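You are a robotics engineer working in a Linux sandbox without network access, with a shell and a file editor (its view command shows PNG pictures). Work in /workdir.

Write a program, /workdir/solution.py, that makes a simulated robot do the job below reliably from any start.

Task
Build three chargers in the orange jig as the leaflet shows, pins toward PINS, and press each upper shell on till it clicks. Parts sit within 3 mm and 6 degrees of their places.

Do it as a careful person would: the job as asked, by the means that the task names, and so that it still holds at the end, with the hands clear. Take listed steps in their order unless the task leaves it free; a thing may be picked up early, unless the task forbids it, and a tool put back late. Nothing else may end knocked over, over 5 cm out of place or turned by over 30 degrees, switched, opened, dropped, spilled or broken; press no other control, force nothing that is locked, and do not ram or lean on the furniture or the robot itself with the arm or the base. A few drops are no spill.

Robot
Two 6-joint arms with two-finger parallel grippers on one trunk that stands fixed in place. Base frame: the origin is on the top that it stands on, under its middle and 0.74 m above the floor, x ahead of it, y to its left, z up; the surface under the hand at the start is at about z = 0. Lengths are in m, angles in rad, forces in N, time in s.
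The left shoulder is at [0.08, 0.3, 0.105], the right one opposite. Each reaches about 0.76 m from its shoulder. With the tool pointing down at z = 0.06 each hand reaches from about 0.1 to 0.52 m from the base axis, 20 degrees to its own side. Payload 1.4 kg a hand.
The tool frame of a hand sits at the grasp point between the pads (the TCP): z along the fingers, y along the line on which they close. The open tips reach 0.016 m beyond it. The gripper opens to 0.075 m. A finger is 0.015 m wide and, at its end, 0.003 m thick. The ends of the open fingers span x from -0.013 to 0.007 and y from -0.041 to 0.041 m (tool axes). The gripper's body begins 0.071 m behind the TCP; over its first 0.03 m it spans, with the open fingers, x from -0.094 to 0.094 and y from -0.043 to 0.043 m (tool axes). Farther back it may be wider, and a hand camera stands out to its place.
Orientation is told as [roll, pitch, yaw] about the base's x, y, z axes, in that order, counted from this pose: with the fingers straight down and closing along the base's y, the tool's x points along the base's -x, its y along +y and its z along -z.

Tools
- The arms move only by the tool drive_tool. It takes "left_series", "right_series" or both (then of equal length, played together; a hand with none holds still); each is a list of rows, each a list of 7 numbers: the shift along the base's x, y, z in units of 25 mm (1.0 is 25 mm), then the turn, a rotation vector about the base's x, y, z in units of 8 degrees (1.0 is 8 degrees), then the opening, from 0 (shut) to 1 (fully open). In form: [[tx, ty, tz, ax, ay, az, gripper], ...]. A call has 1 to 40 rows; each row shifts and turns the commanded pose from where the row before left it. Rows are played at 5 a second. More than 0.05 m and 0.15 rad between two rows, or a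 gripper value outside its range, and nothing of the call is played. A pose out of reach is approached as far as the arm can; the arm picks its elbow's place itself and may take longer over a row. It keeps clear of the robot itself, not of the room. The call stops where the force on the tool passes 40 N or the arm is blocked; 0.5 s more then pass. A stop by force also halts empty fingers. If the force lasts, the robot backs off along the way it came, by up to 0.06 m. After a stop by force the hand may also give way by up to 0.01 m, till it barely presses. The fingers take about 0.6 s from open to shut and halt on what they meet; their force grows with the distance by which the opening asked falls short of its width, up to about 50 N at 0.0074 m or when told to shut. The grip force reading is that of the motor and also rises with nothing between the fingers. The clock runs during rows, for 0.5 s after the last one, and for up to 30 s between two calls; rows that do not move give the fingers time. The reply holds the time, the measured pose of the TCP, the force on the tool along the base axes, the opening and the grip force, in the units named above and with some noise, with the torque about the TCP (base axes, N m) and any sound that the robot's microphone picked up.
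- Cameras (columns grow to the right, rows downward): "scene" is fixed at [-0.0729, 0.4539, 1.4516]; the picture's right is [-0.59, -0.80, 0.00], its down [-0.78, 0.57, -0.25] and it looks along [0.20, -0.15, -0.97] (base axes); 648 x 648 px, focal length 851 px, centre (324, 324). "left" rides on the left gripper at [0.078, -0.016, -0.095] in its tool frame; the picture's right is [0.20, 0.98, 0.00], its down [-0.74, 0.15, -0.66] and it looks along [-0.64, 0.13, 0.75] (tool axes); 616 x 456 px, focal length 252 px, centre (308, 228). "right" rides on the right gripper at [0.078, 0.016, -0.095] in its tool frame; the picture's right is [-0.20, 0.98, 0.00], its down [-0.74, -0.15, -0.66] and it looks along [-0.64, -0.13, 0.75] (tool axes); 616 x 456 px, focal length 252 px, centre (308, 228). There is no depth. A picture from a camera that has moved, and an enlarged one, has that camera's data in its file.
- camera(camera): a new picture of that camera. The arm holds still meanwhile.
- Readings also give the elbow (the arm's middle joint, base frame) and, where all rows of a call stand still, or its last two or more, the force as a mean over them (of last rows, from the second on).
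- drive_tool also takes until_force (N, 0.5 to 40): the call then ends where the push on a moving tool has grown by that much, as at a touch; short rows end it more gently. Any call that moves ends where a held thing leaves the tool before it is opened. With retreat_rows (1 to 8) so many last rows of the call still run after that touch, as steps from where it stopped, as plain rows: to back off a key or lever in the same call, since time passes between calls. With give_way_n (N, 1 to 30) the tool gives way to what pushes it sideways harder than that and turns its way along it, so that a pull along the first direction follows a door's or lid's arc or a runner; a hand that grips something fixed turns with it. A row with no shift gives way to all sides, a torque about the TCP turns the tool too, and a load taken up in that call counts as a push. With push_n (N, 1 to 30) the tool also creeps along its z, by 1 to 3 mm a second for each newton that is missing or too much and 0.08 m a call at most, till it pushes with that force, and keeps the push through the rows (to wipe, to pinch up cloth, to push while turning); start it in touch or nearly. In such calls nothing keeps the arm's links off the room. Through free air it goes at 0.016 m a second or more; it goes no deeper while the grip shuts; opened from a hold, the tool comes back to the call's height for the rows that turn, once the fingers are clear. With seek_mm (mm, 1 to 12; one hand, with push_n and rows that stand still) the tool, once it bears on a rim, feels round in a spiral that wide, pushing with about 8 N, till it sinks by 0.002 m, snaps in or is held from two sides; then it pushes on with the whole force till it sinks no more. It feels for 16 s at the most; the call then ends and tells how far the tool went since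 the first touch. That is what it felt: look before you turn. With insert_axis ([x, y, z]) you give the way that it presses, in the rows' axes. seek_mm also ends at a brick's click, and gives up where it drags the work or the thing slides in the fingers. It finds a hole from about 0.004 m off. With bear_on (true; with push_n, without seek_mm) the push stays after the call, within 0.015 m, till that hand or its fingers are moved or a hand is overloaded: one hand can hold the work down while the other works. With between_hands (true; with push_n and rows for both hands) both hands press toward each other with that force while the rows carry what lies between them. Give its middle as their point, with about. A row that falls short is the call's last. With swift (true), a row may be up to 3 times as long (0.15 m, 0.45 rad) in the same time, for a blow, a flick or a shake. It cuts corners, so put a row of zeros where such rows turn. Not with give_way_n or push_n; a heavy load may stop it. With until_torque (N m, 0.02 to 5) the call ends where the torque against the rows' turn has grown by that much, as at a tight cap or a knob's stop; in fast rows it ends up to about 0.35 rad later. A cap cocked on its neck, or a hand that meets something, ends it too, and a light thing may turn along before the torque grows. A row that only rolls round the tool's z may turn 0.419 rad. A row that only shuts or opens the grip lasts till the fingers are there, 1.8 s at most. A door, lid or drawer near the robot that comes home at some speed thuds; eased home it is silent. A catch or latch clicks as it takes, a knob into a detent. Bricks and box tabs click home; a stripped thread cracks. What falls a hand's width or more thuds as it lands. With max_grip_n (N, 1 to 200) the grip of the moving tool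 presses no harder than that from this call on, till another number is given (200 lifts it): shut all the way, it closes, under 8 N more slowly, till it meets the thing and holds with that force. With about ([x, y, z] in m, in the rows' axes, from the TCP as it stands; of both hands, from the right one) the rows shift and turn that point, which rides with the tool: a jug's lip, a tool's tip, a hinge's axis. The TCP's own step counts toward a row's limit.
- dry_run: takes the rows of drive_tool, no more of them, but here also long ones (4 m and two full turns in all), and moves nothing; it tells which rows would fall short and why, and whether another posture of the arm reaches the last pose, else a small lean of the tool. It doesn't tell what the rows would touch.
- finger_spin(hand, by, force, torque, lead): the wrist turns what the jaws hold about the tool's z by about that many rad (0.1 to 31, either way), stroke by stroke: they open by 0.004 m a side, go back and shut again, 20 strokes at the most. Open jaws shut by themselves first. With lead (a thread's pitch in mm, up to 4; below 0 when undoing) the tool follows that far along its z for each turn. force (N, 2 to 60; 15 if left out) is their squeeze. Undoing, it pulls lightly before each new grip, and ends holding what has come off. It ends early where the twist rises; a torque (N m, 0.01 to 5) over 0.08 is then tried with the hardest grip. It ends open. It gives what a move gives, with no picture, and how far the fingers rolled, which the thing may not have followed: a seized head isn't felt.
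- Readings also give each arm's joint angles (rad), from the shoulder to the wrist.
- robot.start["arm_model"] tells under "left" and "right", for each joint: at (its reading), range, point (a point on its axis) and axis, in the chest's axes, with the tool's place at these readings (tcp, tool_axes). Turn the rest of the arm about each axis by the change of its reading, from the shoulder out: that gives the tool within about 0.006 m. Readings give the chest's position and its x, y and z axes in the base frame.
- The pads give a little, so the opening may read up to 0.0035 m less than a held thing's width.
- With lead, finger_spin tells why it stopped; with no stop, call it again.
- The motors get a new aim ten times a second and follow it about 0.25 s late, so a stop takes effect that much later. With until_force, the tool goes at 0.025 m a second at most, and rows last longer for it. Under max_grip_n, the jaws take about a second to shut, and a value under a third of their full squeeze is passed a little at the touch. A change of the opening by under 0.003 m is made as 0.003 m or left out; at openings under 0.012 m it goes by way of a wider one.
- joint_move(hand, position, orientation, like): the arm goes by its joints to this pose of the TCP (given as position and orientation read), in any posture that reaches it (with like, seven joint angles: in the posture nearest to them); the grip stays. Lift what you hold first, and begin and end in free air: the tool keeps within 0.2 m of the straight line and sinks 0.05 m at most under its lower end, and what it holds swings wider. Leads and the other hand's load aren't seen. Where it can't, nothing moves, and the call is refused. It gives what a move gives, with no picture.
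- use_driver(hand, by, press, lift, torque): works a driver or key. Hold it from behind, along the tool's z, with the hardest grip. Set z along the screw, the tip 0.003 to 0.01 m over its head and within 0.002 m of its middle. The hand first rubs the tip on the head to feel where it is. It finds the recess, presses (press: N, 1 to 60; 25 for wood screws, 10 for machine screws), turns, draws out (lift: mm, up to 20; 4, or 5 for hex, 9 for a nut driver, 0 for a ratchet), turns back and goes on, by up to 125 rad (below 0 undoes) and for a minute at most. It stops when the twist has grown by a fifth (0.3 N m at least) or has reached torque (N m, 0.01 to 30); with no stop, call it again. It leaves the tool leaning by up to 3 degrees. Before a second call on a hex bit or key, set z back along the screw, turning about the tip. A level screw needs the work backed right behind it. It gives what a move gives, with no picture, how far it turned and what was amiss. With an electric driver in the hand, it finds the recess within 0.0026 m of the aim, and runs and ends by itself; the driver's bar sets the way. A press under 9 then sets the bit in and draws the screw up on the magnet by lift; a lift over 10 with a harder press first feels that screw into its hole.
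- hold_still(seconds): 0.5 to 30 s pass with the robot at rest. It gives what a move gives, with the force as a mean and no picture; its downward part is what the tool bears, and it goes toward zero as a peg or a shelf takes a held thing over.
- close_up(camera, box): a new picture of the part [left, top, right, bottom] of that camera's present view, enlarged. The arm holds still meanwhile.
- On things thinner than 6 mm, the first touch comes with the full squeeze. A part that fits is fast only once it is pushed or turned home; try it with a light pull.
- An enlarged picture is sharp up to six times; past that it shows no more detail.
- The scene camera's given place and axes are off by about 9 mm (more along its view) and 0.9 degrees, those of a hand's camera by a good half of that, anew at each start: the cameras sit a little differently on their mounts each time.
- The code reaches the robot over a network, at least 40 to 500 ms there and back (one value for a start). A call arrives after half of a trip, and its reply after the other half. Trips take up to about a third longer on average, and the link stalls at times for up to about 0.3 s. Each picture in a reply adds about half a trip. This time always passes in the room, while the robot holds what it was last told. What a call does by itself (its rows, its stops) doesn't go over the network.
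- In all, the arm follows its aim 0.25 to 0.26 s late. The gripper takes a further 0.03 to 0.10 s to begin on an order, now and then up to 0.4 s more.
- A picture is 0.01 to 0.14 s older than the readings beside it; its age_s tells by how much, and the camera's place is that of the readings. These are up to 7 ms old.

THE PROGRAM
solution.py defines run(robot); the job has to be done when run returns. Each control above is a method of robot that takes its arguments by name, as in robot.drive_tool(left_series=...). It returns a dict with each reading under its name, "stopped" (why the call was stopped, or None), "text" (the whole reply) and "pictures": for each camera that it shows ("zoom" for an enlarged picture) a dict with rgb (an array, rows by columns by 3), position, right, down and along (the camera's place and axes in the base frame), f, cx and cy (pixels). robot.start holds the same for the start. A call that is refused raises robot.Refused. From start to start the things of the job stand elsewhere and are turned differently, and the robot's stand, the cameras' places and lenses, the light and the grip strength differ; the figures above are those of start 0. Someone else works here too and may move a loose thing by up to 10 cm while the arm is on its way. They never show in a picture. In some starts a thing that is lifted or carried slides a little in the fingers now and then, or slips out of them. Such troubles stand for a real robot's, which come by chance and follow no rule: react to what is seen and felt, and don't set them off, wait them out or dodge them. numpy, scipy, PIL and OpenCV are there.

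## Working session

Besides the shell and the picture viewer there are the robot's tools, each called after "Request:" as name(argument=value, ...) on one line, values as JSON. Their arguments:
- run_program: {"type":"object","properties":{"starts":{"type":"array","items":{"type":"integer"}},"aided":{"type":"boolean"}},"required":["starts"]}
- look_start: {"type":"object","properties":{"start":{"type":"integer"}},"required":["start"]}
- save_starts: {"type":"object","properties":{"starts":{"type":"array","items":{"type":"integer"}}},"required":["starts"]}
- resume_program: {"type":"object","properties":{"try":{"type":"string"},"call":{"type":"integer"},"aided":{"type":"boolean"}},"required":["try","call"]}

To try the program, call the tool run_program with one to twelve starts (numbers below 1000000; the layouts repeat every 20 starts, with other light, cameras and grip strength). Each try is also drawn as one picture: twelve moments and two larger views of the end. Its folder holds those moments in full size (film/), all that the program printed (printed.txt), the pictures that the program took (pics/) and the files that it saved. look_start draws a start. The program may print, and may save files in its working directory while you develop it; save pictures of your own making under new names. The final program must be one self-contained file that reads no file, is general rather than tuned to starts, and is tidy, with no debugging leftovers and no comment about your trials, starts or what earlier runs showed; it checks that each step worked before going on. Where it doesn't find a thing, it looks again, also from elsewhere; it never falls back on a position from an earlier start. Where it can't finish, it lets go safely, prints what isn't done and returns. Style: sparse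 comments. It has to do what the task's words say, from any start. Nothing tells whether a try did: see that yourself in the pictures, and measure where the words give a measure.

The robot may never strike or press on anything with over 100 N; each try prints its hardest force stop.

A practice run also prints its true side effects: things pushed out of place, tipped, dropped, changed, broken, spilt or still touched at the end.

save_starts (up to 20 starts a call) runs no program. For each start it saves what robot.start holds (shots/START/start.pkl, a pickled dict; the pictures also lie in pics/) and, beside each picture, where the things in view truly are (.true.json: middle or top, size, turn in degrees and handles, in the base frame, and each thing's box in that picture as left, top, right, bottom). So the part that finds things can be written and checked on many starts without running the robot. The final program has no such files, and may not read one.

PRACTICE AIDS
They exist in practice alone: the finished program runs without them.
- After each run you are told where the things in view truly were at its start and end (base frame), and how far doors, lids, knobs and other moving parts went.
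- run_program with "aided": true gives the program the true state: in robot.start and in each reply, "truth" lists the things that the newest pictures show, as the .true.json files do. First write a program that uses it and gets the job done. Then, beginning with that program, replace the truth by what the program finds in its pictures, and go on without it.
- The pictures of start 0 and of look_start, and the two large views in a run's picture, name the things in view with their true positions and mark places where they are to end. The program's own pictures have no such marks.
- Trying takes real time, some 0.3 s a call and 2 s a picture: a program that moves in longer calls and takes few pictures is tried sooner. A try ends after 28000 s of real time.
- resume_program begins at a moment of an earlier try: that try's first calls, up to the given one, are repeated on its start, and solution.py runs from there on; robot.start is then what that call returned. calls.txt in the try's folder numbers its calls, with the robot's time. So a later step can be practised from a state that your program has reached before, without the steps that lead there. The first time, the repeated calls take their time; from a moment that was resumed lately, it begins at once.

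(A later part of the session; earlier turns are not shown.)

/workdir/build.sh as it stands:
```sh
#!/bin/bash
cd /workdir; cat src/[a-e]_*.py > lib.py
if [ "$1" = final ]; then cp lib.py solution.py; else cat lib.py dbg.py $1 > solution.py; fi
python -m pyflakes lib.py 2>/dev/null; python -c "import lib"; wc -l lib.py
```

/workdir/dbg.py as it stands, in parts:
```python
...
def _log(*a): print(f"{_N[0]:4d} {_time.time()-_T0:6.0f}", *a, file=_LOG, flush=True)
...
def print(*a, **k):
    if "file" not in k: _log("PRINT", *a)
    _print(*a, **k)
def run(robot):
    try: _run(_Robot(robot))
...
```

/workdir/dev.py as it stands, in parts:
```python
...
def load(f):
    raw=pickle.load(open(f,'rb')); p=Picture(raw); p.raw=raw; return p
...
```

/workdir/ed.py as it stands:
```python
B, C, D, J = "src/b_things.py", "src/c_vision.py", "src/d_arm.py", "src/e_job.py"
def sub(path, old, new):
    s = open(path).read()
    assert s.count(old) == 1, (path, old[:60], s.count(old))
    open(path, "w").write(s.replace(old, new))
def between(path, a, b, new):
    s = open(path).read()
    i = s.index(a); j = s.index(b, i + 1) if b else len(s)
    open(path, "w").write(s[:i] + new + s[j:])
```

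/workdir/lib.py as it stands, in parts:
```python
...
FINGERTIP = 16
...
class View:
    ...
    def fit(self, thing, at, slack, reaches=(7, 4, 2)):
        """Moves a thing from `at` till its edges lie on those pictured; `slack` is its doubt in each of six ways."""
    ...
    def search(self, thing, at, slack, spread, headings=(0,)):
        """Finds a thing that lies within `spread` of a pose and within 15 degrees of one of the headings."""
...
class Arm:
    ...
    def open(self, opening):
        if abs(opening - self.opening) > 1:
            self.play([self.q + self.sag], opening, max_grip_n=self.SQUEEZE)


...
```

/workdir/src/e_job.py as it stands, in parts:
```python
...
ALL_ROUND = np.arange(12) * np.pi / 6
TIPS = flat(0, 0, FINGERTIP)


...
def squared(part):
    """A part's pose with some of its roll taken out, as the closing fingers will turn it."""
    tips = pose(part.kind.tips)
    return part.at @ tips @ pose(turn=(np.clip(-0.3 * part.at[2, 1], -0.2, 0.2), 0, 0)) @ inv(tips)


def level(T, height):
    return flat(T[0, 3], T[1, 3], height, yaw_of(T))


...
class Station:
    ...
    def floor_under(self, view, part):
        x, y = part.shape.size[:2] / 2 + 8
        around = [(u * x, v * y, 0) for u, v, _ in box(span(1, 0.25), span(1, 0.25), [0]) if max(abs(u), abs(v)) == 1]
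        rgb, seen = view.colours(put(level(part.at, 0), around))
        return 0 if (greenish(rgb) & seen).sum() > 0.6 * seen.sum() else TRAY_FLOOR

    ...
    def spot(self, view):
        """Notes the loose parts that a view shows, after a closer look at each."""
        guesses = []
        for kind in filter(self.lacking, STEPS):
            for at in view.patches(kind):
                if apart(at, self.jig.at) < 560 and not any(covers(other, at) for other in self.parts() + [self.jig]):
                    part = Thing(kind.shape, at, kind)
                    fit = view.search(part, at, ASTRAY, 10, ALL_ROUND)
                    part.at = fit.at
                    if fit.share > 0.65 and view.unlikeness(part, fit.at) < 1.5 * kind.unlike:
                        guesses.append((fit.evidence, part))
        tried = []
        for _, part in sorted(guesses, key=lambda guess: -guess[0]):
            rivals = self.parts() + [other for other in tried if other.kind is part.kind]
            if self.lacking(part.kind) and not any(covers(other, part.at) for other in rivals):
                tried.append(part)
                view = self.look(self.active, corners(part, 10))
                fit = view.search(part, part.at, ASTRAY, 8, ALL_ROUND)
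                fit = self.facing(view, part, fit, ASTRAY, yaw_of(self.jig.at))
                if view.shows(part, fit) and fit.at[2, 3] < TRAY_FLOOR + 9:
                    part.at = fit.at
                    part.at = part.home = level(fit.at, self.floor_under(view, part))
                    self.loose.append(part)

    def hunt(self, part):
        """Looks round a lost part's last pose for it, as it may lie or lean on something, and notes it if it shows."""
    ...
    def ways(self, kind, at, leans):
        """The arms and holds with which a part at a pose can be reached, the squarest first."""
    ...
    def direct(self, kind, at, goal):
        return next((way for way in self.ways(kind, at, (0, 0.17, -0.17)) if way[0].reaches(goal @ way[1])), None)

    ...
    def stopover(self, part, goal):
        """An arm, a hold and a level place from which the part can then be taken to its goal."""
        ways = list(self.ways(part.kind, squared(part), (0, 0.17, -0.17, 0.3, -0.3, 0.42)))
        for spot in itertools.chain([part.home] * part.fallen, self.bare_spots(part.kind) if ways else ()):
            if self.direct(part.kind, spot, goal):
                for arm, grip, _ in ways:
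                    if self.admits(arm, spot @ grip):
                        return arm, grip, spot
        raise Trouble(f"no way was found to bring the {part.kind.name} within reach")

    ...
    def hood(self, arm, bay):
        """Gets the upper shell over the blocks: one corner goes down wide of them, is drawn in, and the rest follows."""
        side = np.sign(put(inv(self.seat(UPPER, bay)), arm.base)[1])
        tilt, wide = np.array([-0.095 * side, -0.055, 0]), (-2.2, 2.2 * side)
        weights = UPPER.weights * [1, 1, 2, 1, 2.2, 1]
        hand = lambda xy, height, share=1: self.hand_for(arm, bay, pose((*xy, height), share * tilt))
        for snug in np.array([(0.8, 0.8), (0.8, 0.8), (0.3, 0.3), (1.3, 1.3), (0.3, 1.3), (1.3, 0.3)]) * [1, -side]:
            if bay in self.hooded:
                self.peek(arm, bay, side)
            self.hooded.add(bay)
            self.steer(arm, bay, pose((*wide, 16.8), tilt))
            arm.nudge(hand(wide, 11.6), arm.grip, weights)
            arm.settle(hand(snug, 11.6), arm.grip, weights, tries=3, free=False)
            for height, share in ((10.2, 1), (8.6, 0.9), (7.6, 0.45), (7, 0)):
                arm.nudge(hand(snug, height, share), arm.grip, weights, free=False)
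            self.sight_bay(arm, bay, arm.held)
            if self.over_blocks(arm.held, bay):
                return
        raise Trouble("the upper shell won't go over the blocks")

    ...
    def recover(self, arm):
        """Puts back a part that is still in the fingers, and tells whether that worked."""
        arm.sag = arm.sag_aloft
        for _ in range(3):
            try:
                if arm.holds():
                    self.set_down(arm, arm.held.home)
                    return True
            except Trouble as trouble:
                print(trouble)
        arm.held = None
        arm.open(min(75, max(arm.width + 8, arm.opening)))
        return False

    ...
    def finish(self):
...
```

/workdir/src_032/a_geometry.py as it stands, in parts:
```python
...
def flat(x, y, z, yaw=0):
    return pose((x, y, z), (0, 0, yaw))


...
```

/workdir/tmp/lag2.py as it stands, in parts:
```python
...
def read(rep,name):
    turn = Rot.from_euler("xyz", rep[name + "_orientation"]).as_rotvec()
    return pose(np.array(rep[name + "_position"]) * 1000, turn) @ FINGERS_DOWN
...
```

```bash
cd /workdir && ls runs/034_start116/film runs/034_start116/pics | head -40; cat runs/034_start116/printed.txt | head; ls runs/034_start116/pics | grep -c true; grep -n -B12 "SHIFTED" runs/034_start116/log.txt | grep -E "SEATED|fit #|SHIFTED" | cut -c1-150 | head -50
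```

```text
runs/034_start116/film:
00_0s.png
01_30s.png
02_92s.png
03_137s.png
04_198s.png
05_279s.png
06_435s.png
07_611s.png
08_758s.png
09_892s.png
10_1099s.png
11_1233s.png

runs/034_start116/pics:
000_left.json
000_left.png
000_right.json
000_right.png
000_scene.json
000_scene.png
003_zoom.json
003_zoom.png
005_zoom.json
005_zoom.png
008_zoom.json
008_zoom.png
012_zoom.json
012_zoom.png
015_zoom.json
015_zoom.png
017_zoom.json
017_zoom.png
020_scene.json
020_scene.png
022_left.json
022_left.png
027_right.json
027_right.png
031_left.json
charger 1: done
charger 2: done
charger 3: done
real 1562 s, cpu 56 s
0
871- 420    973     fit #420 jig 0.79/286 at [315.53 247.51  11.64] d -0.5 -0.5 -0.4 2 2 -2
872- 420    973     fit #420 lower shell 0.89/194 at [315.82 326.5   12.02] d 0.0 0.0 0.0 0 0 0
874- 420    973     fit #420 heat shield 0.30/53 at [302.4  326.28  17.11] d -5.3 0.2 0.0 2 2 27
875- 420    973     fit #420 heat shield 0.37/52 at [305.3  326.44  17.12] d -2.4 0.3 0.0 2 2 7
876- 420    973     fit #420 heat shield 0.37/52 at [305.32 326.44  17.11] d -2.3 0.3 0.0 2 2 7
877- 420    973     fit #420 heat shield 0.51/52 at [307.39 326.46  17.14] d -0.3 0.3 0.1 1 0 10
878- 420    973     fit #420 heat shield 0.53/52 at [307.45 326.45  17.15] d -0.2 0.3 0.1 2 -0 8
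879- 420    973     fit #420 heat shield 0.27/51 at [309.11 326.47  17.11] d 1.5 0.3 0.0 2 2 -2
880- 420    973     fit #420 heat shield 0.32/51 at [312.84 326.5   17.12] d 5.2 0.3 0.0 2 2 -8
881- 420    973     fit #420 heat shield 0.31/51 at [312.86 326.51  17.11] d 5.2 0.3 0.0 2 2 -5
882- 420    973     fit #420 heat shield 0.33/51 at [312.82 326.49  17.11] d 5.2 0.3 0.0 2 2 -11
883: 420    973   SHIFTED False -0.9 -0.3 -0.0 -2 -2 2
938- 444   1029     fit #444 jig 0.89/415 at [316.47 247.78  12.1 ] d 0.5 -0.2 0.1 -1 -1 1
939- 444   1029     fit #444 lower shell 0.87/211 at [315.73 247.7   12.  ] d 0.1 0.0 0.0 0 -0 -0
941- 444   1029     fit #444 heat shield 0.33/54 at [303.07 247.66  17.1 ] d -5.8 0.0 0.0 -0 -2 12
942- 444   1029     fit #444 heat shield 0.33/54 at [303.08 247.66  17.1 ] d -5.8 0.0 0.0 -0 -2 12
943- 444   1029     fit #444 heat shield 0.22/51 at [305.97 247.68  17.1 ] d -2.9 0.1 0.1 0 -2 14
944- 444   1029     fit #444 heat shield 0.76/51 at [308.05 247.71  17.15] d -0.9 0.1 0.1 -0 -6 13
945- 444   1029     fit #444 heat shield 0.76/51 at [308.06 247.71  17.15] d -0.9 0.1 0.1 -0 -6 13
946- 444   1030     fit #444 heat shield 0.80/51 at [308.06 247.72  17.14] d -0.8 0.1 0.1 -0 -6 13
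947- 444   1030     fit #444 heat shield 0.27/51 at [311.74 247.76  17.1 ] d 2.8 0.1 0.1 0 -2 5
948- 444   1030     fit #444 heat shield 0.27/51 at [311.78 247.77  17.09] d 2.9 0.1 0.1 0 -2 5
949- 444   1030     fit #444 heat shield 0.20/50 at [313.2  247.79  17.09] d 4.3 0.2 0.1 -0 -2 9
950: 444   1030   SHIFTED False 0.5 -0.1 -0.1 -0 3 -3
1053- 508   1171     fit #508 jig 0.84/284 at [315.36 247.13  12.1 ] d -0.6 -0.9 0.1 -1 3 -4
1054- 508   1171     fit #508 lower shell 0.94/191 at [315.56 170.52  12.02] d -1.1 -0.0 0.0 0 -0 1
1056- 508   1171     fit #508 heat shield 0.27/61 at [303.04 169.89  17.1 ] d -6.1 -0.2 0.0 1 2 -6
1057- 508   1171     fit #508 heat shield 0.32/62 at [304.12 169.99  17.06] d -5.0 -0.1 -0.0 0 2 5
1058- 508   1171     fit #508 heat shield 0.32/62 at [304.12 170.01  17.05] d -5.0 -0.1 -0.0 0 2 6
1059- 508   1171     fit #508 heat shield 0.32/62 at [306.98 169.94  17.1 ] d -2.1 -0.2 -0.0 1 2 0
1060- 508   1171     fit #508 heat shield 0.52/62 at [309.81 170.13  17.09] d 0.7 -0.1 -0.0 -0 -0 -7
1061- 508   1171     fit #508 heat shield 0.44/62 at [309.89 170.14  17.08] d 0.8 -0.1 -0.0 -0 0 -9
1062- 508   1171     fit #508 heat shield 0.47/62 at [310.03 170.13  17.07] d 0.9 -0.1 -0.0 0 1 -19
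1063- 508   1171     fit #508 heat shield 0.23/62 at [313.42 170.07  17.08] d 4.3 -0.2 -0.0 1 2 -18
1064- 508   1171     fit #508 heat shield 0.29/59 at [314.86 170.1   17.08] d 5.8 -0.2 -0.0 1 2 -31
1065: 508   1171   SHIFTED False 0.8 -0.3 -0.0 -2 -2 15
1120- 544   1248     fit #544 jig 0.87/287 at [315.69 249.09  11.61] d -0.3 1.1 -0.4 4 -1 -1
1121- 544   1248     fit #544 upper shell 0.90/162 at [314.23 238.93  51.68] d 0.1 0.1 -0.1 1 -1 0
1123- 544   1248     fit #544 heat shield 0.38/54 at [303.07 169.64  17.08] d -5.2 -0.9 -0.0 2 0 -9
1124- 544   1248     fit #544 heat shield 0.35/54 at [304.16 169.63  17.08] d -4.1 -0.9 -0.0 2 0 -1
1125- 544   1248     fit #544 heat shield 0.47/54 at [307.01 169.61  17.07] d -1.3 -0.9 -0.1 2 0 -3
1126- 544   1248     fit #544 heat shield 0.70/54 at [308.82 169.61  17.1 ] d 0.6 -0.9 -0.0 3 -1 -5
1127- 544   1248     fit #544 heat shield 0.70/54 at [308.83 169.61  17.09] d 0.6 -0.9 -0.0 3 -1 -5
1128- 544   1248     fit #544 heat shield 0.70/54 at [308.84 169.61  17.09] d 0.6 -0.9 -0.0 3 -2 -5
1129- 544   1248     fit #544 heat shield 0.70/54 at [308.85 169.6   17.09] d 0.6 -0.9 -0.0 3 -2 -5
1130- 544   1248     fit #544 heat shield 0.38/50 at [311.63 169.62  17.07] d 3.4 -0.9 -0.1 2 0 2
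1131- 544   1248     fit #544 heat shield 0.38/50 at [314.64 169.62  17.08] d 6.4 -0.9 -0.0 2 -0 6
1132: 544   1248   SHIFTED False 0.0 0.0 0.0 0 0 0
```

```bash
cd /workdir && cat > tmp/shx.py <<'E'
import re,glob,sys,numpy as np
allx=[]
for f in sorted(sum([glob.glob(f'runs/{n}_start*/log.txt') for n in sys.argv[1:]],[])):
    L=open(f).read().split('\n'); out=[]; bay=None
    for i,l in enumerate(L):
        m=re.search(r' (CONFIRM|PEEK) (\w)\w+ (\d)',l)
        if m: bay=m.group(1)[0]+m.group(2)+m.group(3)
        if 'SHIFTED' in l:
            fits=[re.search(r'heat shield ([\d.]+)/(\d+) at \[([^\]]+)\]',x) for x in L[i-9:i]]
            fits=[(float(m.group(1)),int(m.group(2)),np.array(m.group(3).split(),float)) for m in fits if m]
            sh=[re.search(r'lower shell [\d.]+/\d+ at \[([^\]]+)\]',x) for x in L[i-12:i]]; sh=[np.array(m.group(1).split(),float) for m in sh if m]
            b=max(fits,key=lambda t:(t[0]-0.5)*t[1])
            if sh: out.append(f"{bay} {b[2][0]-sh[-1][0]+305:.1f} ({b[0]:.2f})"); allx.append(b[2][0]-sh[-1][0]+305)
    print(f[5:-8],' | '.join(out))
print(np.mean(allx),np.std(allx))
E
python tmp/shx.py 034; python tmp/shx.py 032 | tail -1; grep -h "SEATED True" runs/034_start*/log.txt | wc -l
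```

```text
034_start108 Cr2 296.4 (0.73) | Cl0 298.2 (0.82) | Cl1 297.9 (0.65)
034_start109 Cr1 297.6 (0.62) | Cr2 297.4 (0.68) | Cl0 297.2 (0.52)
034_start110 Cr2 298.8 (0.67) | Cr1 296.5 (0.81) | Cl0 297.5 (0.65)
034_start111 Cl0 297.8 (0.75) | Cl1 297.5 (0.66) | Cl2 296.4 (0.57)
034_start112 Cr1 299.1 (0.67) | Cr2 299.1 (0.65) | Cr0 299.5 (0.65)
034_start113 Cr1 295.8 (0.63) | Cl1 296.9 (0.60) | Cr2 297.0 (0.77) | Cl0 297.6 (0.62)
034_start114 Cr2 296.9 (0.86) | Cl0 296.5 (0.52) | Cl1 296.1 (0.61)
034_start115 Cl1 296.3 (0.83) | Cl0 296.1 (0.84) | Cl2 297.4 (0.67)
034_start116 Cl0 296.6 (0.53) | Cl1 297.3 (0.80) | Cl2 299.2 (0.52)
034_start117 Cr2 296.6 (0.71) | Cr1 296.2 (0.77) | Cl0 296.3 (0.47)
034_start118 Cr2 297.2 (0.63) | Cr1 298.3 (0.57) | Cr0 296.4 (0.68)
034_start119 Cr1 296.4 (0.56) | Cr0 297.7 (0.64) | Cr2 296.2 (0.54)
297.24918918918917 0.978250999622032
297.38527777777773 0.7495646370138692
217
```

```bash
cd /workdir && ls; f=$(ls shots/*/pics/*scene*.true.json | head -1); python -c "
import json,sys
d=json.load(open('$f'))
for t in (d if isinstance(d,list) else d.get('things',d)): print(str(t)[:260])
" | cut -c1-260 | grep -v -E "load|lower|board|pin b|port b|upper" | head -20; ls start0 start0/pics
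```

```text
build.sh
c10.py
c2.py
c3.py
c4.py
c5.py
c6.py
c7.py
c8.py
c9.py
c_jig.py
c_jig2.py
c_lo.py
c_small.py
calib.py
crop.py
dbg.py
dev.py
disc.py
ed.py
held.py
kin.py
lib.py
mont.py
old
ov.py
p9.py
pics
probe_lib.py
res.py
res2.py
runs
shots
solution.py
spot.py
src
src_024
src_026
src_027
src_028
src_029
src_032
start0
tmp
vis.py
x1.py
x2.py
x3.py
x4.py
x5.py
x6.py
x7.py
x8.py
x9.py
{'name': 'heat shield', 'centre': [0.444, 0.018, 0.013], 'size': [0.04, 0.024, 0.017], 'yaw': -88.0, 'tilt': 0, 'foot_top_z': [0.004, 0.021], 'box': [339, 151, 364, 176]}
{'name': 'heat shield', 'centre': [0.446, -0.058, 0.013], 'size': [0.04, 0.024, 0.017], 'yaw': -88.0, 'tilt': 0, 'foot_top_z': [0.004, 0.021], 'box': [371, 128, 396, 153]}
{'name': 'heat shield', 'centre': [0.449, -0.134, 0.013], 'size': [0.04, 0.024, 0.017], 'yaw': -88.0, 'tilt': 0, 'foot_top_z': [0.004, 0.021], 'box': [403, 105, 428, 130]}
start0:
pics

start0/pics:
000_left.json
000_left.png
000_right.json
000_right.png
000_scene.json
000_scene.png
```

```bash
cd /workdir && for s in 111 112 114; do f=runs/034_start$s/log.txt; n=$(grep -n "PRINT the" $f | head -1 | cut -d: -f1); echo "== $s"; sed -n "$((n-22)),$((n+22))p" $f | grep -E "SPOT|STOP|STOCK|PICK|PRINT|HUNT|SET_|best|unlike" | cut -c1-210; done; cat src/a_geometry.py | head -60
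```

```text
== 111
 307    719 SET_DOWN right 
 309    728     best #309 pin block 0.69/156 at [148.46  81.27  22.61] d -0.1 0.4 -3.3 19 -17 -1
 309    728     best #309 pin block 0.69/158 at [148.45  81.26  22.64] d -0.1 0.4 -3.3 19 -18 -1
 312    737 STOCK pin block
 313    737 PICK left pin block[150.43  83.54   0.  ] 
 319    759     best #319 pin block 0.03/162 at [140.11  98.33   0.37] d 3.1 17.8 0.4 3 -1 349
 319    759       unlike #319 pin block 0.22 yaw 1.13
 319    759       unlike #319 pin block 0.21 yaw -2.06
 320    760     best #320 pin block 0.11/177 at [159.96  54.33  -1.09] d -13.9 -27.4 -1.1 -1 1 172
 320    760       unlike #320 pin block 0.26 yaw 0.96
 320    760       unlike #320 pin block 0.23 yaw -2.20
 320    760 PRINT the pin block isn't where it was; trying again
 321    761 STOCK pin block
 323    768     best #323 pin block 0.87/106 at [180.72 150.89   1.73] d -5.5 -5.9 -2.3 4 1 751
 323    769     best #323 pin block 0.87/106 at [180.71 150.89   1.73] d -2.5 0.9 -2.3 4 1 751
 323    770     best #323 heat shield 0.78/41 at [4.52 2.8  1.14] d 4.4 -7.3 -2.9 -8 2 1566
 323    771     best #323 heat shield 0.70/43 at [-23.57 -51.21   7.12] d 9.8 4.2 3.1 -6 -25 -1518
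 323    771     best #323 upper shell 0.98/51 at [240.43  14.23   5.53] d -3.0 3.3 1.5 -8 -1 -183
 324    776     best #324 pin block 0.94/148 at [180.95 151.     0.82] d 0.2 -0.1 -0.9 2 6 -3
 324    776       unlike #324 pin block 0.12 yaw 0.75
 324    776       unlike #324 pin block 0.28 yaw -2.39
 324    776       unlike #324 pin block 0.12 yaw 0.75
 325    778     best #325 upper shell 0.97/140 at [241.23  13.89   4.17] d 0.8 -0.2 -1.4 8 -1 1
 325    778       unlike #325 upper shell 0.16 yaw -0.18
 325    778       unlike #325 upper shell 0.18 yaw 2.96
 325    778       unlike #325 upper shell 0.16 yaw -0.18
 326    779     best #326 heat shield 0.62/56 at [-16.16 -49.17   7.85] d -1.6 7.5 0.7 -11 -9 -47
 326    779       unlike #326 heat shield 0.18 yaw -1.57
== 112
 434    875 STOCK port block
 434    875 PICK left port block[426.18 321.95   4.  ] 
 437    882     best #437 port block 0.19/53 at [433.38 335.49   3.96] d 11.1 10.6 -0.0 0 -0 -13
 437    882       unlike #437 port block 0.27 yaw 0.30
 437    882       unlike #437 port block 0.26 yaw -2.83
 438    883     best #438 port block 0.24/41 at [447.57 342.3    3.93] d 26.7 12.7 -0.1 0 -0 -10
 438    883       unlike #438 port block 0.26 yaw 0.31
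 438    883       unlike #438 port block 0.24 yaw -2.84
 438    883 PRINT the port block isn't where it was; trying again
 439    884 STOCK port block
 441    888     best #441 port block 0.96/28 at [452.12 257.19   7.21] d -2.0 1.4 3.2 -5 12 218
 442    889     best #442 port block 1.00/52 at [454.   256.98   3.17] d 1.8 -0.6 -4.0 18 -3 105
 442    889       unlike #442 port block 0.14 yaw 0.32
 442    889       unlike #442 port block 0.21 yaw -2.82
 442    889       unlike #442 port block 0.14 yaw 0.32
 442    889 SPOT [('por', 477, 180, 4), ('upp', 202, -403, 4), ('upp', 201, -479, 4), ('upp', 203, -327, 4), ('hea', 373, -329, 4), ('hea', 368, -479, 4), ('por', 454, 257, 4)]
 442    889 PICK left port block[454.   256.98   4.  ] 
 445    894     best #445 port block 1.00/63 at [458.76 254.54   3.32] d 3.7 -3.8 -0.7 13 4 -6
 445    894       unlike #445 port block 0.10 yaw 0.32
 445    894       unlike #445 port block 0.20 yaw -2.82
 445    894       unlike #445 port block 0.10 yaw 0.32
== 114
 309    647 SET_DOWN right 
 314    661 STOCK pin block
 314    661 PICK left pin block[150.06  42.44   0.  ] 
 318    675     best #318 pin block 0.00/156 at [148.65  32.54   0.  ] d -1.4 -9.9 0.0 0 0 -130
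 318    675       unlike #318 pin block 0.23 yaw -0.13
 318    675       unlike #318 pin block 0.21 yaw 3.01
 319    676     best #319 pin block 0.36/205 at [115.33  76.05   1.75] d -34.7 33.7 1.7 -3 15 29
 319    676       unlike #319 pin block 0.34 yaw 0.03
 319    676       unlike #319 pin block 0.35 yaw -3.10
 319    676 PRINT the pin block isn't where it was; trying again
 320    677 STOCK pin block
 322    683     best #322 pin block 0.85/102 at [115.25  95.71   2.91] d -9.0 0.6 -1.1 -2 -6 46
 322    683     best #322 pin block 0.85/102 at [115.25  95.7    2.88] d -2.7 -0.5 -1.1 -2 -6 46
 322    684     best #322 heat shield 0.76/42 at [-81.35 -44.75  -1.62] d 1.0 1.1 -5.6 23 30 -1605
 322    684     best #322 heat shield 0.78/40 at [-81.86 -44.77  -1.5 ] d 2.3 -6.1 -5.5 29 -22 1535
 323    687     best #323 pin block 0.86/127 at [115.4   95.59   2.12] d 0.1 -0.1 -0.8 3 12 -6
 323    687       unlike #323 pin block 0.17 yaw 0.04
 323    687       unlike #323 pin block 0.29 yaw -3.11
 323    687       unlike #323 pin block 0.17 yaw 0.04
 324    688     best #324 heat shield 0.67/52 at [-85.47 -47.15  -4.21] d -2.6 3.5 -2.6 5 -13 3
 324    688       unlike #324 heat shield 0.20 yaw -1.61
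 324    688       unlike #324 heat shield 0.20 yaw 1.54
 324    688 SPOT [('por', 374, 360, 4), ('por', 392, 434, 4), ('por', 405, 508, 4), ('upp', 233, -265, 4), ('upp', 232, -112, 4), ('upp', 232, -189, 4), ('hea', 403, -264, 4), ('pin', 115, 96, 0)]
 325    688 PICK left pin block[115.4   95.59   0.  ] 
 328    694     best #328 pin block 0.85/176 at [113.63  94.4    2.35] d -1.8 -1.1 2.3 -20 14 -14
"""Builds three chargers in the jig, steering each part by the hand's camera.

Lengths are in mm and poses are 4 x 4 matrices. A part's frame has its origin under its middle and x toward PINS.
"""
import itertools
from collections import Counter
from dataclasses import dataclass

import cv2
import numpy as np
from scipy.optimize import linear_sum_assignment
from scipy.spatial import ConvexHull
from scipy.spatial.transform import Rotation as Rot


class Trouble(Exception):
    """A step didn't work out."""


class Replan(Exception):
    """A part lies otherwise than was planned for."""


# ---------------------------------------------------------------- geometry

def pose(p=(0, 0, 0), turn=(0, 0, 0)):
    T = np.eye(4)
    T[:3, :3] = cv2.Rodrigues(np.array(turn, float))[0]
    T[:3, 3] = p
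    return T


def flat(x, y, z, yaw=0):
    return pose((x, y, z), (0, 0, yaw))


def frame(metres, axes):
    return pose(np.array(metres) * 1000, Rot.from_matrix(np.transpose(axes)).as_rotvec())


def inv(T):
    M = np.eye(4)
    M[:3, :3] = T[:3, :3].T
    M[:3, 3] = -T[:3, :3].T @ T[:3, 3]
    return M


def put(T, pts):
    return np.asarray(pts, float) @ T[:3, :3].T + T[:3, 3]


def twist(T):
    return np.r_[T[:3, 3], Rot.from_matrix(T[:3, :3]).as_rotvec()]


def shift_between(A, B):
    """The shift and the turn, along the base's axes, that take A to B."""
    return np.r_[B[:3, 3] - A[:3, 3], twist(B @ inv(A))[3:]]
```

```bash
cd /workdir && sed -n 1,60p ov.py | head -70; python ov.py runs/034_start117 481 525 539 2>&1 | tail -5
```

```text
"""python ov.py run n [n...] : overlay of the fits of picture n -> tmp/ov.png"""
import sys, pickle, glob, json
from lib import *
from PIL import Image
np.set_printoptions(precision=2, suppress=True, linewidth=200)
KINDS = {k.name: k for k in STEPS}
JIG = jig_shape()
class Run:
    def __init__(s, d):
        s.d = d if d.startswith("runs") else "runs/" + d
        s.rec = pickle.load(open(s.d + "/rec.pkl", "rb"))
    def raw(s, n):
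        name, kw, rep = s.rec["calls"][n - 1]
        (key, p), = rep["pictures"].items()
        k = sum(1 for c in s.rec["calls"][:n - 1] if c[2]["pictures"])
        f = sorted((g for g in glob.glob(f"{s.d}/pics/*.png") if "/000_" not in g), key=lambda g: int(g.split("/")[-1].split("_")[0]))[k]
        return dict(p, rgb=np.array(Image.open(f).convert("RGB")))
    def thing(s, name, at, width):
        if name == "jig": return Thing(JIG, at)
        if name == "fingers": return Thing(finger_shape(width), at)
        return Thing(KINDS[name].shape, at, KINDS[name])
    def fits(s, n): return [f for f in s.rec["fits"] if f["n"] == n]
    def setup(s, f):
        t = s.thing(f["name"], f["was"], f["width"])
        v = View(s.raw(f["n"]), f["camera"], [s.thing(a, b, f["width"]) for a, b in f["things"]] + [t])
        return v, t
def draw(img, v, t, at, k):
    pts, normal, step, edge = v.edges(t, at)
    if not len(pts): return
    uv = v.project(put(at, pts)); off, q = v.hits(uv, normal, step, 3)
    for p, n, o, qq in zip(uv, normal, off, q):
        good = ((qq > 0) & (np.abs(o) < 1.2)).any()
        c = (0, 255, 0) if good else (255, 0, 255) if qq[0] > 0 else (255, 0, 0)
        a = (p + 0.5) * k - 0.5; tng = np.array([-n[1], n[0]]) * 2
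        cv2.line(img, tuple(np.rint((a - tng) * 16).astype(int)), tuple(np.rint((a + tng) * 16).astype(int)), c, 1, cv2.LINE_AA, 4)
if __name__ == "__main__":
    r = Run(sys.argv[1]); outs = []
    ns = [a for a in sys.argv[2:] if not a.startswith("-")]
    k = 2 if len(ns) == 1 else 1.25 if len(ns) <= 4 else 0.8
    for n in map(int, ns):
        img = cv2.resize(r.raw(n)["rgb"], None, fx=k, fy=k, interpolation=cv2.INTER_CUBIC)
        if "-r" not in sys.argv:
            for f in r.fits(n):
                v, t = r.setup(f); draw(img, v, t, f["at"], k)
        cv2.putText(img, str(n), (5, 18), 0, 0.6, (255, 255, 0), 2); outs.append(img)
    cols = 1 if len(outs) == 1 else 2 if len(outs) <= 4 else 3
    h, w = max(o.shape[0] for o in outs), max(o.shape[1] for o in outs)
    M = np.zeros((h * -(-len(outs) // cols), w * cols, 3), np.uint8)
    for i, o in enumerate(outs): M[i // cols * h:i // cols * h + o.shape[0], i % cols * w:i % cols * w + o.shape[1]] = o
    Image.fromarray(M).save("tmp/ov.png")
```

View /workdir/tmp/ov.png

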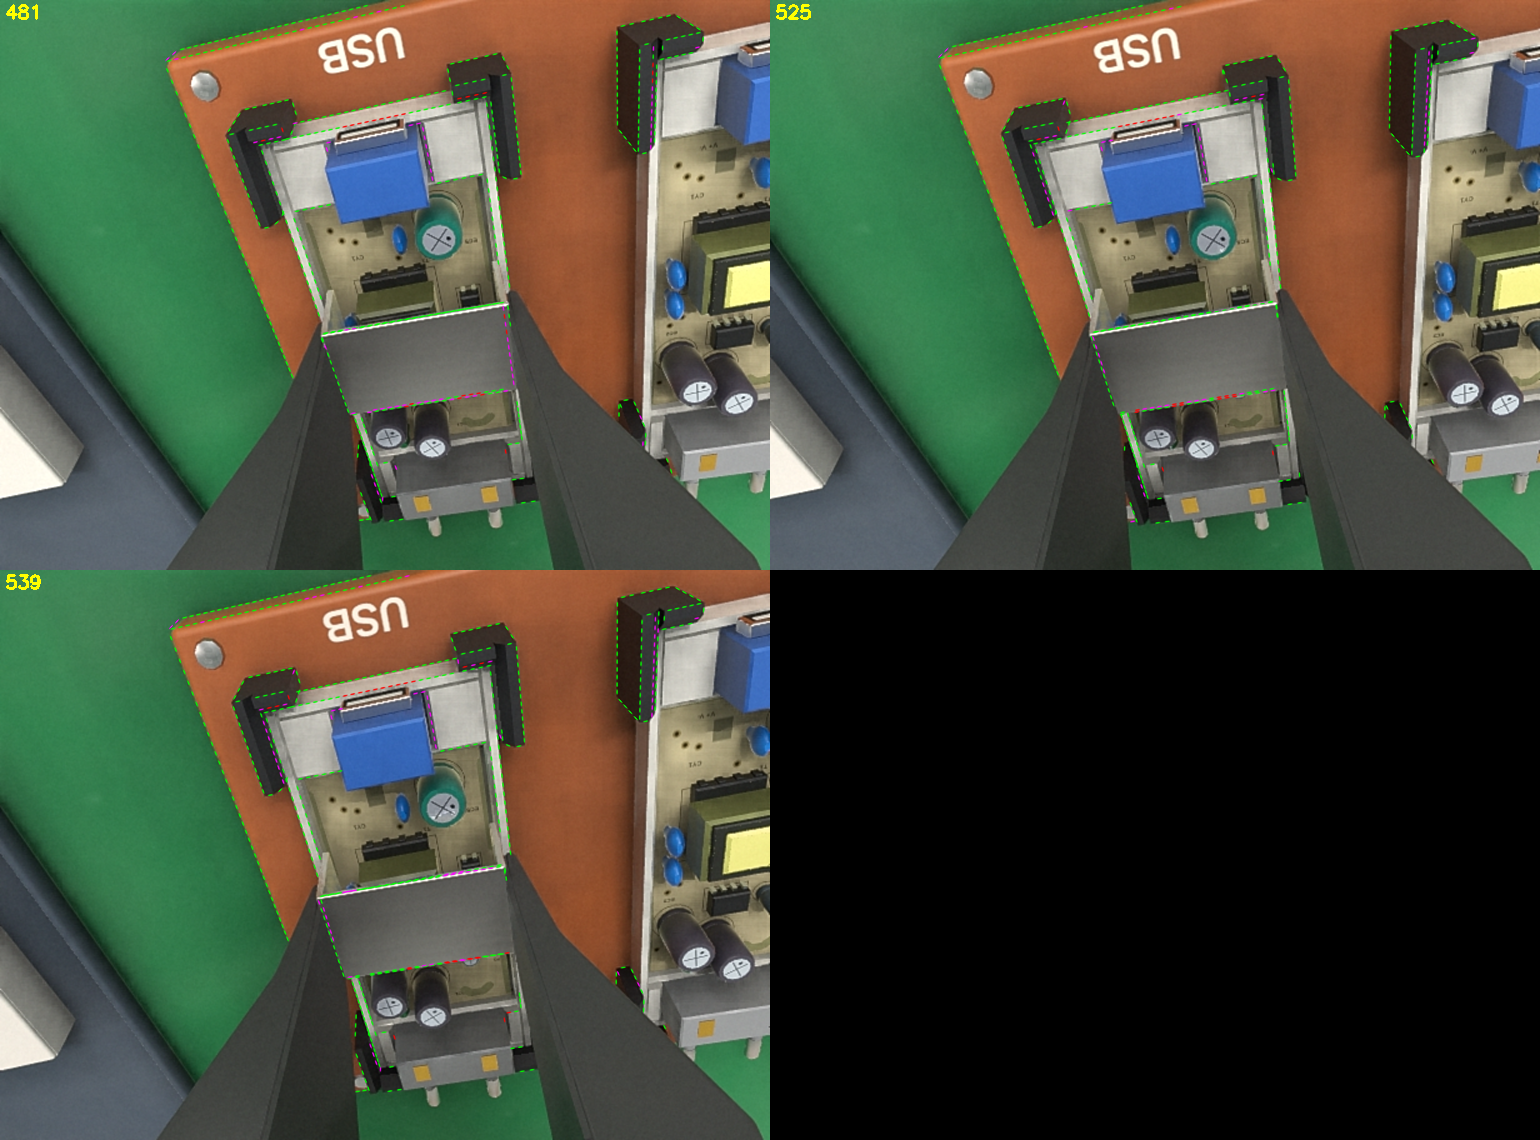

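```bash
cd /workdir && cat > tmp/hood6.py <<'E'
import re,glob,sys,numpy as np
np.set_printoptions(precision=1,suppress=True,linewidth=200)
rows=[]
for f in sorted(sum([glob.glob(f'runs/{n}_start*/log.txt') for n in sys.argv[1:]],[])):
    L=[l for l in open(f).read().split('\n') if ' OFF ' in l or ('  bay ' in l and 'upper' in l) or 'HOOD' in l or 'PEEK' in l]
    for i,l in enumerate(L):
        if '  bay ' in l and i>7 and all(' OFF ' in x for x in L[i-5:i]):
            g=lambda x: np.array(re.search(r'(?:OFF|off) (\S+ \S+ \S+ \S+ \S+ \S+)',x).group(1).split(),float)
            p=[g(x) for x in L[i-5:i]]
            if abs(p[1][3])>60 and p[1][2]<14 and p[4][2]<12:
                side=-np.sign(p[1][3]); m=np.array([1,-side,1,-side,1,-side])
                arm=re.search(r' ([lr]) move',L[i-1]).group(1)
                ok='PEEK' not in L[i+1]
                rows.append((arm,side,ok,p[0]*m,p[1]*m,p[2]*m,p[3]*m,p[4]*m,g(l)*m,f[5:-8]))
for arm in 'lr':
    for ok in (True,False):
        v=[r for r in rows if r[0]==arm and r[2]==ok]
        if v:
            print(arm,ok,len(v),'sides',np.mean([r[1] for r in v]))
            for k in range(3,9): print('    ',np.mean([r[k] for r in v],0),np.std([r[k] for r in v],0))
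E
python tmp/hood6.py 034
```

```text
l True 18 sides 0.6666666666666666
     [  0.5   0.7  11.5 100.1 -55.2  -0.9] [0.5 0.4 0.4 8.3 5.3 2.4]
     [  0.3   1.   10.4  93.3 -54.8  -0.4] [0.6 0.6 0.7 8.3 6.3 3.9]
     [  0.4   0.6   8.7  90.6 -50.1  -1.6] [0.6 0.6 0.9 7.1 5.9 2.3]
     [  0.5   1.    7.6  50.5 -29.6   0.9] [ 0.7  0.8  0.9 13.6 10.2  4.1]
     [ 0.6  0.9  7.  13.3 -5.7  1.2] [ 0.8  0.7  1.  18.1 10.   3.5]
     [ 1.3  0.6  7.2 14.4 -7.8 -0.8] [ 0.8  0.7  0.9 17.6  9.8  2.9]
l False 2 sides 1.0
     [  0.5   0.6  11.6  92.5 -58.   -3. ] [0.2 0.2 0.  5.5 7.  2. ]
     [  0.9   0.5  10.2  91.  -54.5  -4. ] [0.4 0.  0.2 6.  7.5 0. ]
     [  0.8   0.6  10.1  90.5 -53.   -3.5] [0.2 0.3 0.1 6.5 7.  2.5]
     [  0.9   1.9   9.9  66.5 -36.   -0.5] [ 0.2  1.1  0.  17.5  9.   1.5]
     [  0.6   1.8   9.1  29.5 -10.   -3. ] [ 0.2  0.1  1.  21.5  7.   1. ]
     [  0.7   1.8   9.3  30.5 -10.5  -4. ] [ 0.6  0.5  0.9 20.5  7.5  4. ]
r True 18 sides -1.0
     [  0.7   0.9  11.7 100.1 -60.1   0.5] [ 0.4  0.5  0.6 11.   6.   3.5]
     [  0.5   0.7  10.2  97.1 -57.9  -0.3] [ 0.6  0.6  1.  10.7  6.3  3. ]
     [  0.4   0.6   8.7  93.2 -53.4  -0.6] [0.5 0.5 0.9 8.6 6.6 3.4]
     [  0.4   0.4   7.3  59.7 -26.3  -0.5] [ 0.8  0.8  0.9 19.5  9.7  2.8]
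     [ 0.6  0.5  6.9 13.4 -1.1  0.6] [ 0.9  0.8  0.8 20.1  6.2  2.7]
     [ 1.7  0.5  7.2 14.5 -3.5 -1.9] [ 1.3  1.   1.  19.4  6.1  3.2]
r False 9 sides -1.0
     [  0.7   0.5  11.9  99.7 -53.7  -0.8] [0.6 0.4 0.8 6.7 6.1 4.3]
     [  0.7   0.6  11.2  92.8 -58.   -0.2] [ 0.8  0.4  0.6 10.2  5.4  2.7]
     [  0.4   0.6  10.1  94.2 -51.3  -2.4] [0.6 0.4 0.9 8.1 4.7 3.7]
     [  0.3   0.9   9.7  58.7 -23.6   1.6] [ 0.5  0.5  1.  13.8  4.   2. ]
     [ 0.4  1.   9.8 17.3 -2.4 -1.4] [ 0.8  0.6  0.6 18.8  7.9  3.4]
     [ 1.8  0.6 10.3 18.7 -4.9 -5.8] [ 1.3  0.6  0.7 18.6  8.   2.6]
```

```bash
cd /workdir && cat > tmp/hood7.py <<'E'
import re,glob,sys,numpy as np
np.set_printoptions(precision=1,suppress=True,linewidth=200)
rows=[]
for f in sorted(sum([glob.glob(f'runs/{n}_start*/log.txt') for n in sys.argv[1:]],[])):
    A=open(f).read().split('\n'); L=[]; sh={}; bay=None; blk={}
    for i,l in enumerate(A):
        m=re.search(r' (CONFIRM|PEEK|HOOD) (\w)\w+ (\d)( \w+)?',l)
        if m: bay=m.group(3); what=m.group(4)
        if 'CONFIRMED' in l and what in (' pin',' port'): blk[bay,what]=np.array(l.split()[3:9],float)
        if 'SHIFTED' in l:
            fits=[re.search(r'heat shield ([\d.]+)/(\d+) at \[([^\]]+)\]',x) for x in A[i-9:i]]
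            fits=[(float(m.group(1)),int(m.group(2)),np.array(m.group(3).split(),float)) for m in fits if m]
            s=[re.search(r'lower shell [\d.]+/\d+ at \[([^\]]+)\]',x) for x in A[i-12:i]]; s=[np.array(m.group(1).split(),float) for m in s if m]
            b=max(fits,key=lambda t:(t[0]-0.5)*t[1])
            if s: sh[bay]=b[2][1]-s[-1][1]
        if ' OFF ' in l or ('  bay ' in l and 'upper' in l) or 'HOOD' in l or 'PEEK' in l: L.append((l,sh.get(bay),blk.get((bay,' pin')),blk.get((bay,' port'))))
    S=L; L=[x[0] for x in S]
    for i,l in enumerate(L):
        if '  bay ' in l and i>7 and all(' OFF ' in x for x in L[i-5:i]):
            g=lambda x: np.array(re.search(r'(?:OFF|off) (\S+ \S+ \S+ \S+ \S+ \S+)',x).group(1).split(),float)
            p=[g(x) for x in L[i-5:i]]
            if abs(p[0][3])>60 and p[0][2]<14 and p[4][2]<12 and abs(p[4][3])<70:
                side=-np.sign(p[0][3]); m=np.array([1,-side,1,-side,1,-side])
                arm=re.search(r' ([lr]) move',L[i-1]).group(1)
                ok=g(l)[2]<9.3
                rows.append((arm,ok,S[i][1]*-side,(g(l)*m),(p[2]*m),f[5:-8],l.split()[3],S[i][2]*m,S[i][3]*m))
for r in sorted(rows,key=lambda r:(r[1],r[0])):
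    if not r[1]: print(r[0],r[5],r[6],'shield y',round(r[2],1),'mid',r[4][:3],'end',r[3],'pin',r[7][:2],'port',r[8][:2])
for arm in 'lr':
    for ok in (True,False):
        v=[r for r in rows if r[0]==arm and r[1]==ok]
        if v: print(arm,ok,len(v),'shield',np.mean([r[2] for r in v]).round(2),np.std([r[2] for r in v]).round(2),'y-shield',np.mean([r[3][1]-r[2] for r in v]).round(2),'pin',np.mean([r[7][:2] for r in v],0),'port',np.mean([r[8][:2] for r in v],0))
E
python tmp/hood7.py 034; python tmp/hood7.py 032;  python tmp/hood7.py 033 | tail -4
```

```text
l 034_start115 2 shield y 0.0 mid [ 1.   0.9 10. ] end [ 1.3  1.3 10.2 10.  -3.  -8. ] pin [-0.1  0.2] port [ 0.3 -0.5]
r 034_start108 2 shield y 0.1 mid [-0.9  0.4 12. ] end [ 1.4  1.5 10.9 14.   2.  -4. ] pin [0.7 0.2] port [0.2 0.4]
r 034_start109 2 shield y -0.0 mid [0.7 0.4 9.2] end [  1.7   0.2  10.2  51.  -20.  -10. ] pin [0.6 0.4] port [0.1 0.3]
r 034_start110 2 shield y 1.2 mid [0.9 1.6 9.3] end [ 1.6  1.4  9.4  8.  -6.  -5. ] pin [-0.3  0. ] port [ 0.2 -0.2]
r 034_start110 2 shield y 1.2 mid [ 0.6 -0.   9.6] end [ 1.2  1.  10.4  8.   1.  -2. ] pin [-0.3  0. ] port [ 0.2 -0.2]
r 034_start110 2 shield y 1.2 mid [ 0.   0.8 11.2] end [ 1.5 -0.7 10.6  8.  -4.  -4. ] pin [-0.3  0. ] port [ 0.2 -0.2]
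r 034_start112 1 shield y 0.7 mid [-0.1  0.7  9.9] end [  1.3   1.1  10.1  55.  -14.   -7. ] pin [ 0.6 -0. ] port [ 0.3 -0.2]
r 034_start118 2 shield y 0.8 mid [ 1.1  0.4 10.4] end [ 0.9  0.5 11.1  6.   6.  -4. ] pin [1.  0.3] port [0.3 0.2]
r 034_start118 2 shield y 0.8 mid [0.1 0.3 9.9] end [ 0.9  0.3 11.  13.   1.  -6. ] pin [1.  0.3] port [0.3 0.2]
l True 19 shield -0.03 0.46 y-shield 0.73 pin [ 0.3 -0. ] port [ 0.1 -0.2]
l False 1 shield 0.03 0.0 y-shield 1.27 pin [-0.1  0.2] port [ 0.3 -0.5]
r True 19 shield 0.26 0.4 y-shield 0.27 pin [0.3 0.2] port [0.1 0.1]
r False 8 shield 0.76 0.44 y-shield -0.09 pin [0.4 0.2] port [0.2 0. ]
r 032_start104 1 shield y -0.2 mid [0.5 1.1 9. ] end [  2.1   1.5   9.5  24.  -11.  -10. ] pin [-0.1  0. ] port [-0.2 -0.2]
r 032_start104 1 shield y -0.2 mid [ 0.2  1.6 10.1] end [ 2.2  2.6  9.6  5.  -1.  -1. ] pin [-0.1  0. ] port [-0.2 -0.2]
r 032_start94 2 shield y 0.4 mid [ 0.2  1.8 10.6] end [  0.5   2.3  10.4  33.  -21.   -1. ] pin [0.6 0.2] port [0.4 0.3]
r 032_start94 2 shield y 0.4 mid [-0.   1.1 10.8] end [ -0.7   2.2  11.1  46.  -10.    4. ] pin [0.6 0.2] port [0.4 0.3]
r 032_start98 0 shield y 0.5 mid [ 1.2  2.6 11. ] end [  0.9   3.2  11.4  44.  -11.    1. ] pin [-0.1 -0.5] port [-0.3 -0.2]
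r 032_start98 0 shield y 0.5 mid [-0.1  1.8 10.9] end [ 1.7  2.5 11.8  6.  -3.   1. ] pin [-0.1 -0.5] port [-0.3 -0.2]
r 032_start98 0 shield y 0.5 mid [ 0.5  1.4 10.4] end [ 2.9  1.8 10.6 17.  -7.  -4. ] pin [-0.1 -0.5] port [-0.3 -0.2]
r 032_start98 0 shield y 0.5 mid [ 1.2  3.2 10.9] end [ 1.2  2.9 11.1 37.  -8.  -2. ] pin [-0.1 -0.5] port [-0.3 -0.2]
r 032_start98 0 shield y 0.5 mid [0.6 1.8 9.7] end [  1.    2.7  10.7  16.  -11.    4. ] pin [-0.1 -0.5] port [-0.3 -0.2]
r 032_start98 0 shield y 0.5 mid [ 0.1  1.3 10.5] end [ 1.8  1.6 10.4 29.  -8.  -8. ] pin [-0.1 -0.5] port [-0.3 -0.2]
r 032_start98 2 shield y 1.3 mid [-1.3  0.9 10.6] end [-0.4  0.7 10.7 25.  -4.   0. ] pin [0.4 0.5] port [ 0.3 -0.2]
r 032_start99 0 shield y 0.7 mid [ 0.6  1.7 11.8] end [ 1.3  1.9 11.3 32.  -7.  -9. ] pin [-0.1  0.5] port [ 0.3 -0.1]
l True 22 shield 0.14 0.55 y-shield 1.2 pin [ 0.4 -0. ] port [ 0.1 -0.1]
r True 14 shield 0.31 0.55 y-shield 1.02 pin [0.3 0.3] port [ 0.1 -0.1]
r False 12 shield 0.48 0.39 y-shield 1.68 pin [ 0.1 -0.1] port [-0.1 -0.1]Traceback (most recent call last):
  File "/workdir/tmp/hood7.py", line 26, in <module>
    rows.append((arm,ok,S[i][1]*-side,(g(l)*m),(p[2]*m),f[5:-8],l.split()[3],S[i][2]*m,S[i][3]*m))
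                        ~~~~~~~^~~~~~
TypeError: unsupported operand type(s) for *: 'NoneType' and 'float'
```

```bash
cd /workdir && cp -r src src_034 && PYTHONPATH=. python - <<'E'
from ed import *
sub(J,"[(0.8, 0.8), (0.8, 0.8), (0.3, 0.3), (1.3, 1.3), (0.3, 1.3), (1.3, 0.3)]","[(0.9, 1.2), (0.9, 1.2), (0.9, 0.5), (0.9, 1.8), (0.3, 0.9), (1.4, 1.5)]")
sub(J,"""                    part.at = part.home = level(fit.at, self.floor_under(view, part))
                    self.loose.append(part)
""","""                    part.at = part.home = level(fit.at, self.floor_under(view, part))
                    if any(self.ways(part.kind, part.at, LEANS)):
                        self.loose.append(part)
""")
sub(J,'''"""Notes the loose parts that a view shows, after a closer look at each."""''','''"""Notes the loose parts within reach that a view shows, after a closer look at each."""''')
sub(J,"ways = list(self.ways(part.kind, squared(part), (0, 0.17, -0.17, 0.3, -0.3, 0.42)))","ways = list(self.ways(part.kind, squared(part), LEANS))")
sub(J,"self.ways(kind, at, (0, 0.17, -0.17))","self.ways(kind, at, LEANS[:3])")
sub(J,"TIPS = flat(0, 0, FINGERTIP)\n","LEANS = (0, 0.17, -0.17, 0.3, -0.3, 0.42)\nTIPS = flat(0, 0, FINGERTIP)\n")
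sub(J,"""    except Trouble as trouble:
        print(trouble)
    finally:
        station.finish()""","""    except Exception as trouble:
        print("giving up:", trouble)
    station.finish()""")
E
sed -n 60,140p src/a_geometry.py; ./build.sh
```

```text
def raised(T, height):
    return flat(0, 0, height) @ T


def yaw_of(T):
    return float(np.arctan2(T[1, 0] - T[0, 1], T[0, 0] + T[1, 1]))


def apart(A, B):
    return float(np.linalg.norm((A - B)[:2, 3]))


def unit(v):
    return v / (np.linalg.norm(v, axis=-1, keepdims=True) + 1e-12)


def box(xs, ys, zs):
    return list(itertools.product(xs, ys, zs))


def span(half, step):
    return step * np.arange(-(half // step), half // step + 1)


def slopes(f, size):
    """The derivatives of f at zero, one column for each of its numbers."""
    return np.column_stack([(f(1e-4 * d) - f(-1e-4 * d)) / 2e-4 for d in np.eye(size)])


class Solid:
    """A convex piece with its rough colours; `bevel` is how far its top and bottom edges are broken."""

    def __init__(self, pts, top, side=None, bevel=(0, 0), track=True):
        pts = np.array(pts, float)
        hull = ConvexHull(pts)
        self.pts = pts[hull.vertices]
        self.planes = hull.equations[np.unique(hull.equations.round(4) + 0.0, axis=0, return_index=True)[1]]
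        self.top, self.side = np.array(top), np.array(side or top)
        on = np.abs(self.pts @ self.planes[:, :3].T + self.planes[:, 3]) < 0.01
        self.edges = []
        for a, b in itertools.combinations(range(len(self.planes)), 2):
            ends = self.pts[on[:, a] & on[:, b]]
            lean = self.planes[a, 2] + self.planes[b, 2]
            if len(ends) == 2 and (lean > 0.9 if track == "top" else track):
                broken = bevel[0] if lean > 0.9 else bevel[1] if lean < -0.9 else 0
                self.edges.append(np.r_[ends[0], ends[1], self.planes[a, :3], self.planes[b, :3], broken])

    def shade(self, upward):
        return self.side + np.clip(upward, 0, 1)[:, None] * (self.top - self.side)


class Shape:
    def __init__(self, solids):
        self.solids = solids
        self.pts = np.vstack([s.pts for s in solids])
        self.edges = np.array([e for s in solids for e in s.edges])
        self.centre = (self.pts.min(0) + self.pts.max(0)) / 2
        self.size = np.ptp(self.pts, axis=0)
        self.balls = np.array([np.r_[s.pts.mean(0), np.linalg.norm(s.pts - s.pts.mean(0), axis=1).max()]
                               for s in solids])

    def cast(self, eye, rays, up):
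        """Depth and colour of what each unit ray hits first."""
        depth, colour = np.full(len(rays), np.inf), np.zeros((len(rays), 3))
        to = self.balls[:, :3] - eye
        near = (to ** 2).sum(1) - np.maximum(rays @ to.T, 0) ** 2 < self.balls[:, 3] ** 2
        for k in np.flatnonzero(near.any(0)):
            solid, i = self.solids[k], np.flatnonzero(near[:, k])
            slope = rays[i] @ solid.planes[:, :3].T
            slope[np.abs(slope) < 1e-9] = 1e-9
            t = -(solid.planes[:, :3] @ eye + solid.planes[:, 3]) / slope
            enter = np.where(slope < 0, t, -np.inf)
            first = enter.max(1)
            hit = (first < np.where(slope > 0, t, np.inf).min(1)) & (first > 0) & (first < depth[i])
            depth[i[hit]], colour[i[hit]] = first[hit], solid.shade(solid.planes[enter.argmax(1)[hit], :3] @ up)
        return depth, colour


1435 lib.py
```

```bash
cd /workdir && PYTHONPATH=. python - <<'E'
from ed import *
sub("dbg.py","""    if "file" not in k: _log("PRINT", *a)
""","""    if "file" not in k: _log("PRINT", *a)
    if a and a[0] == "giving up:": _log(_tb.format_exc())
""")
E
./build.sh
```

```text
1435 lib.py
```

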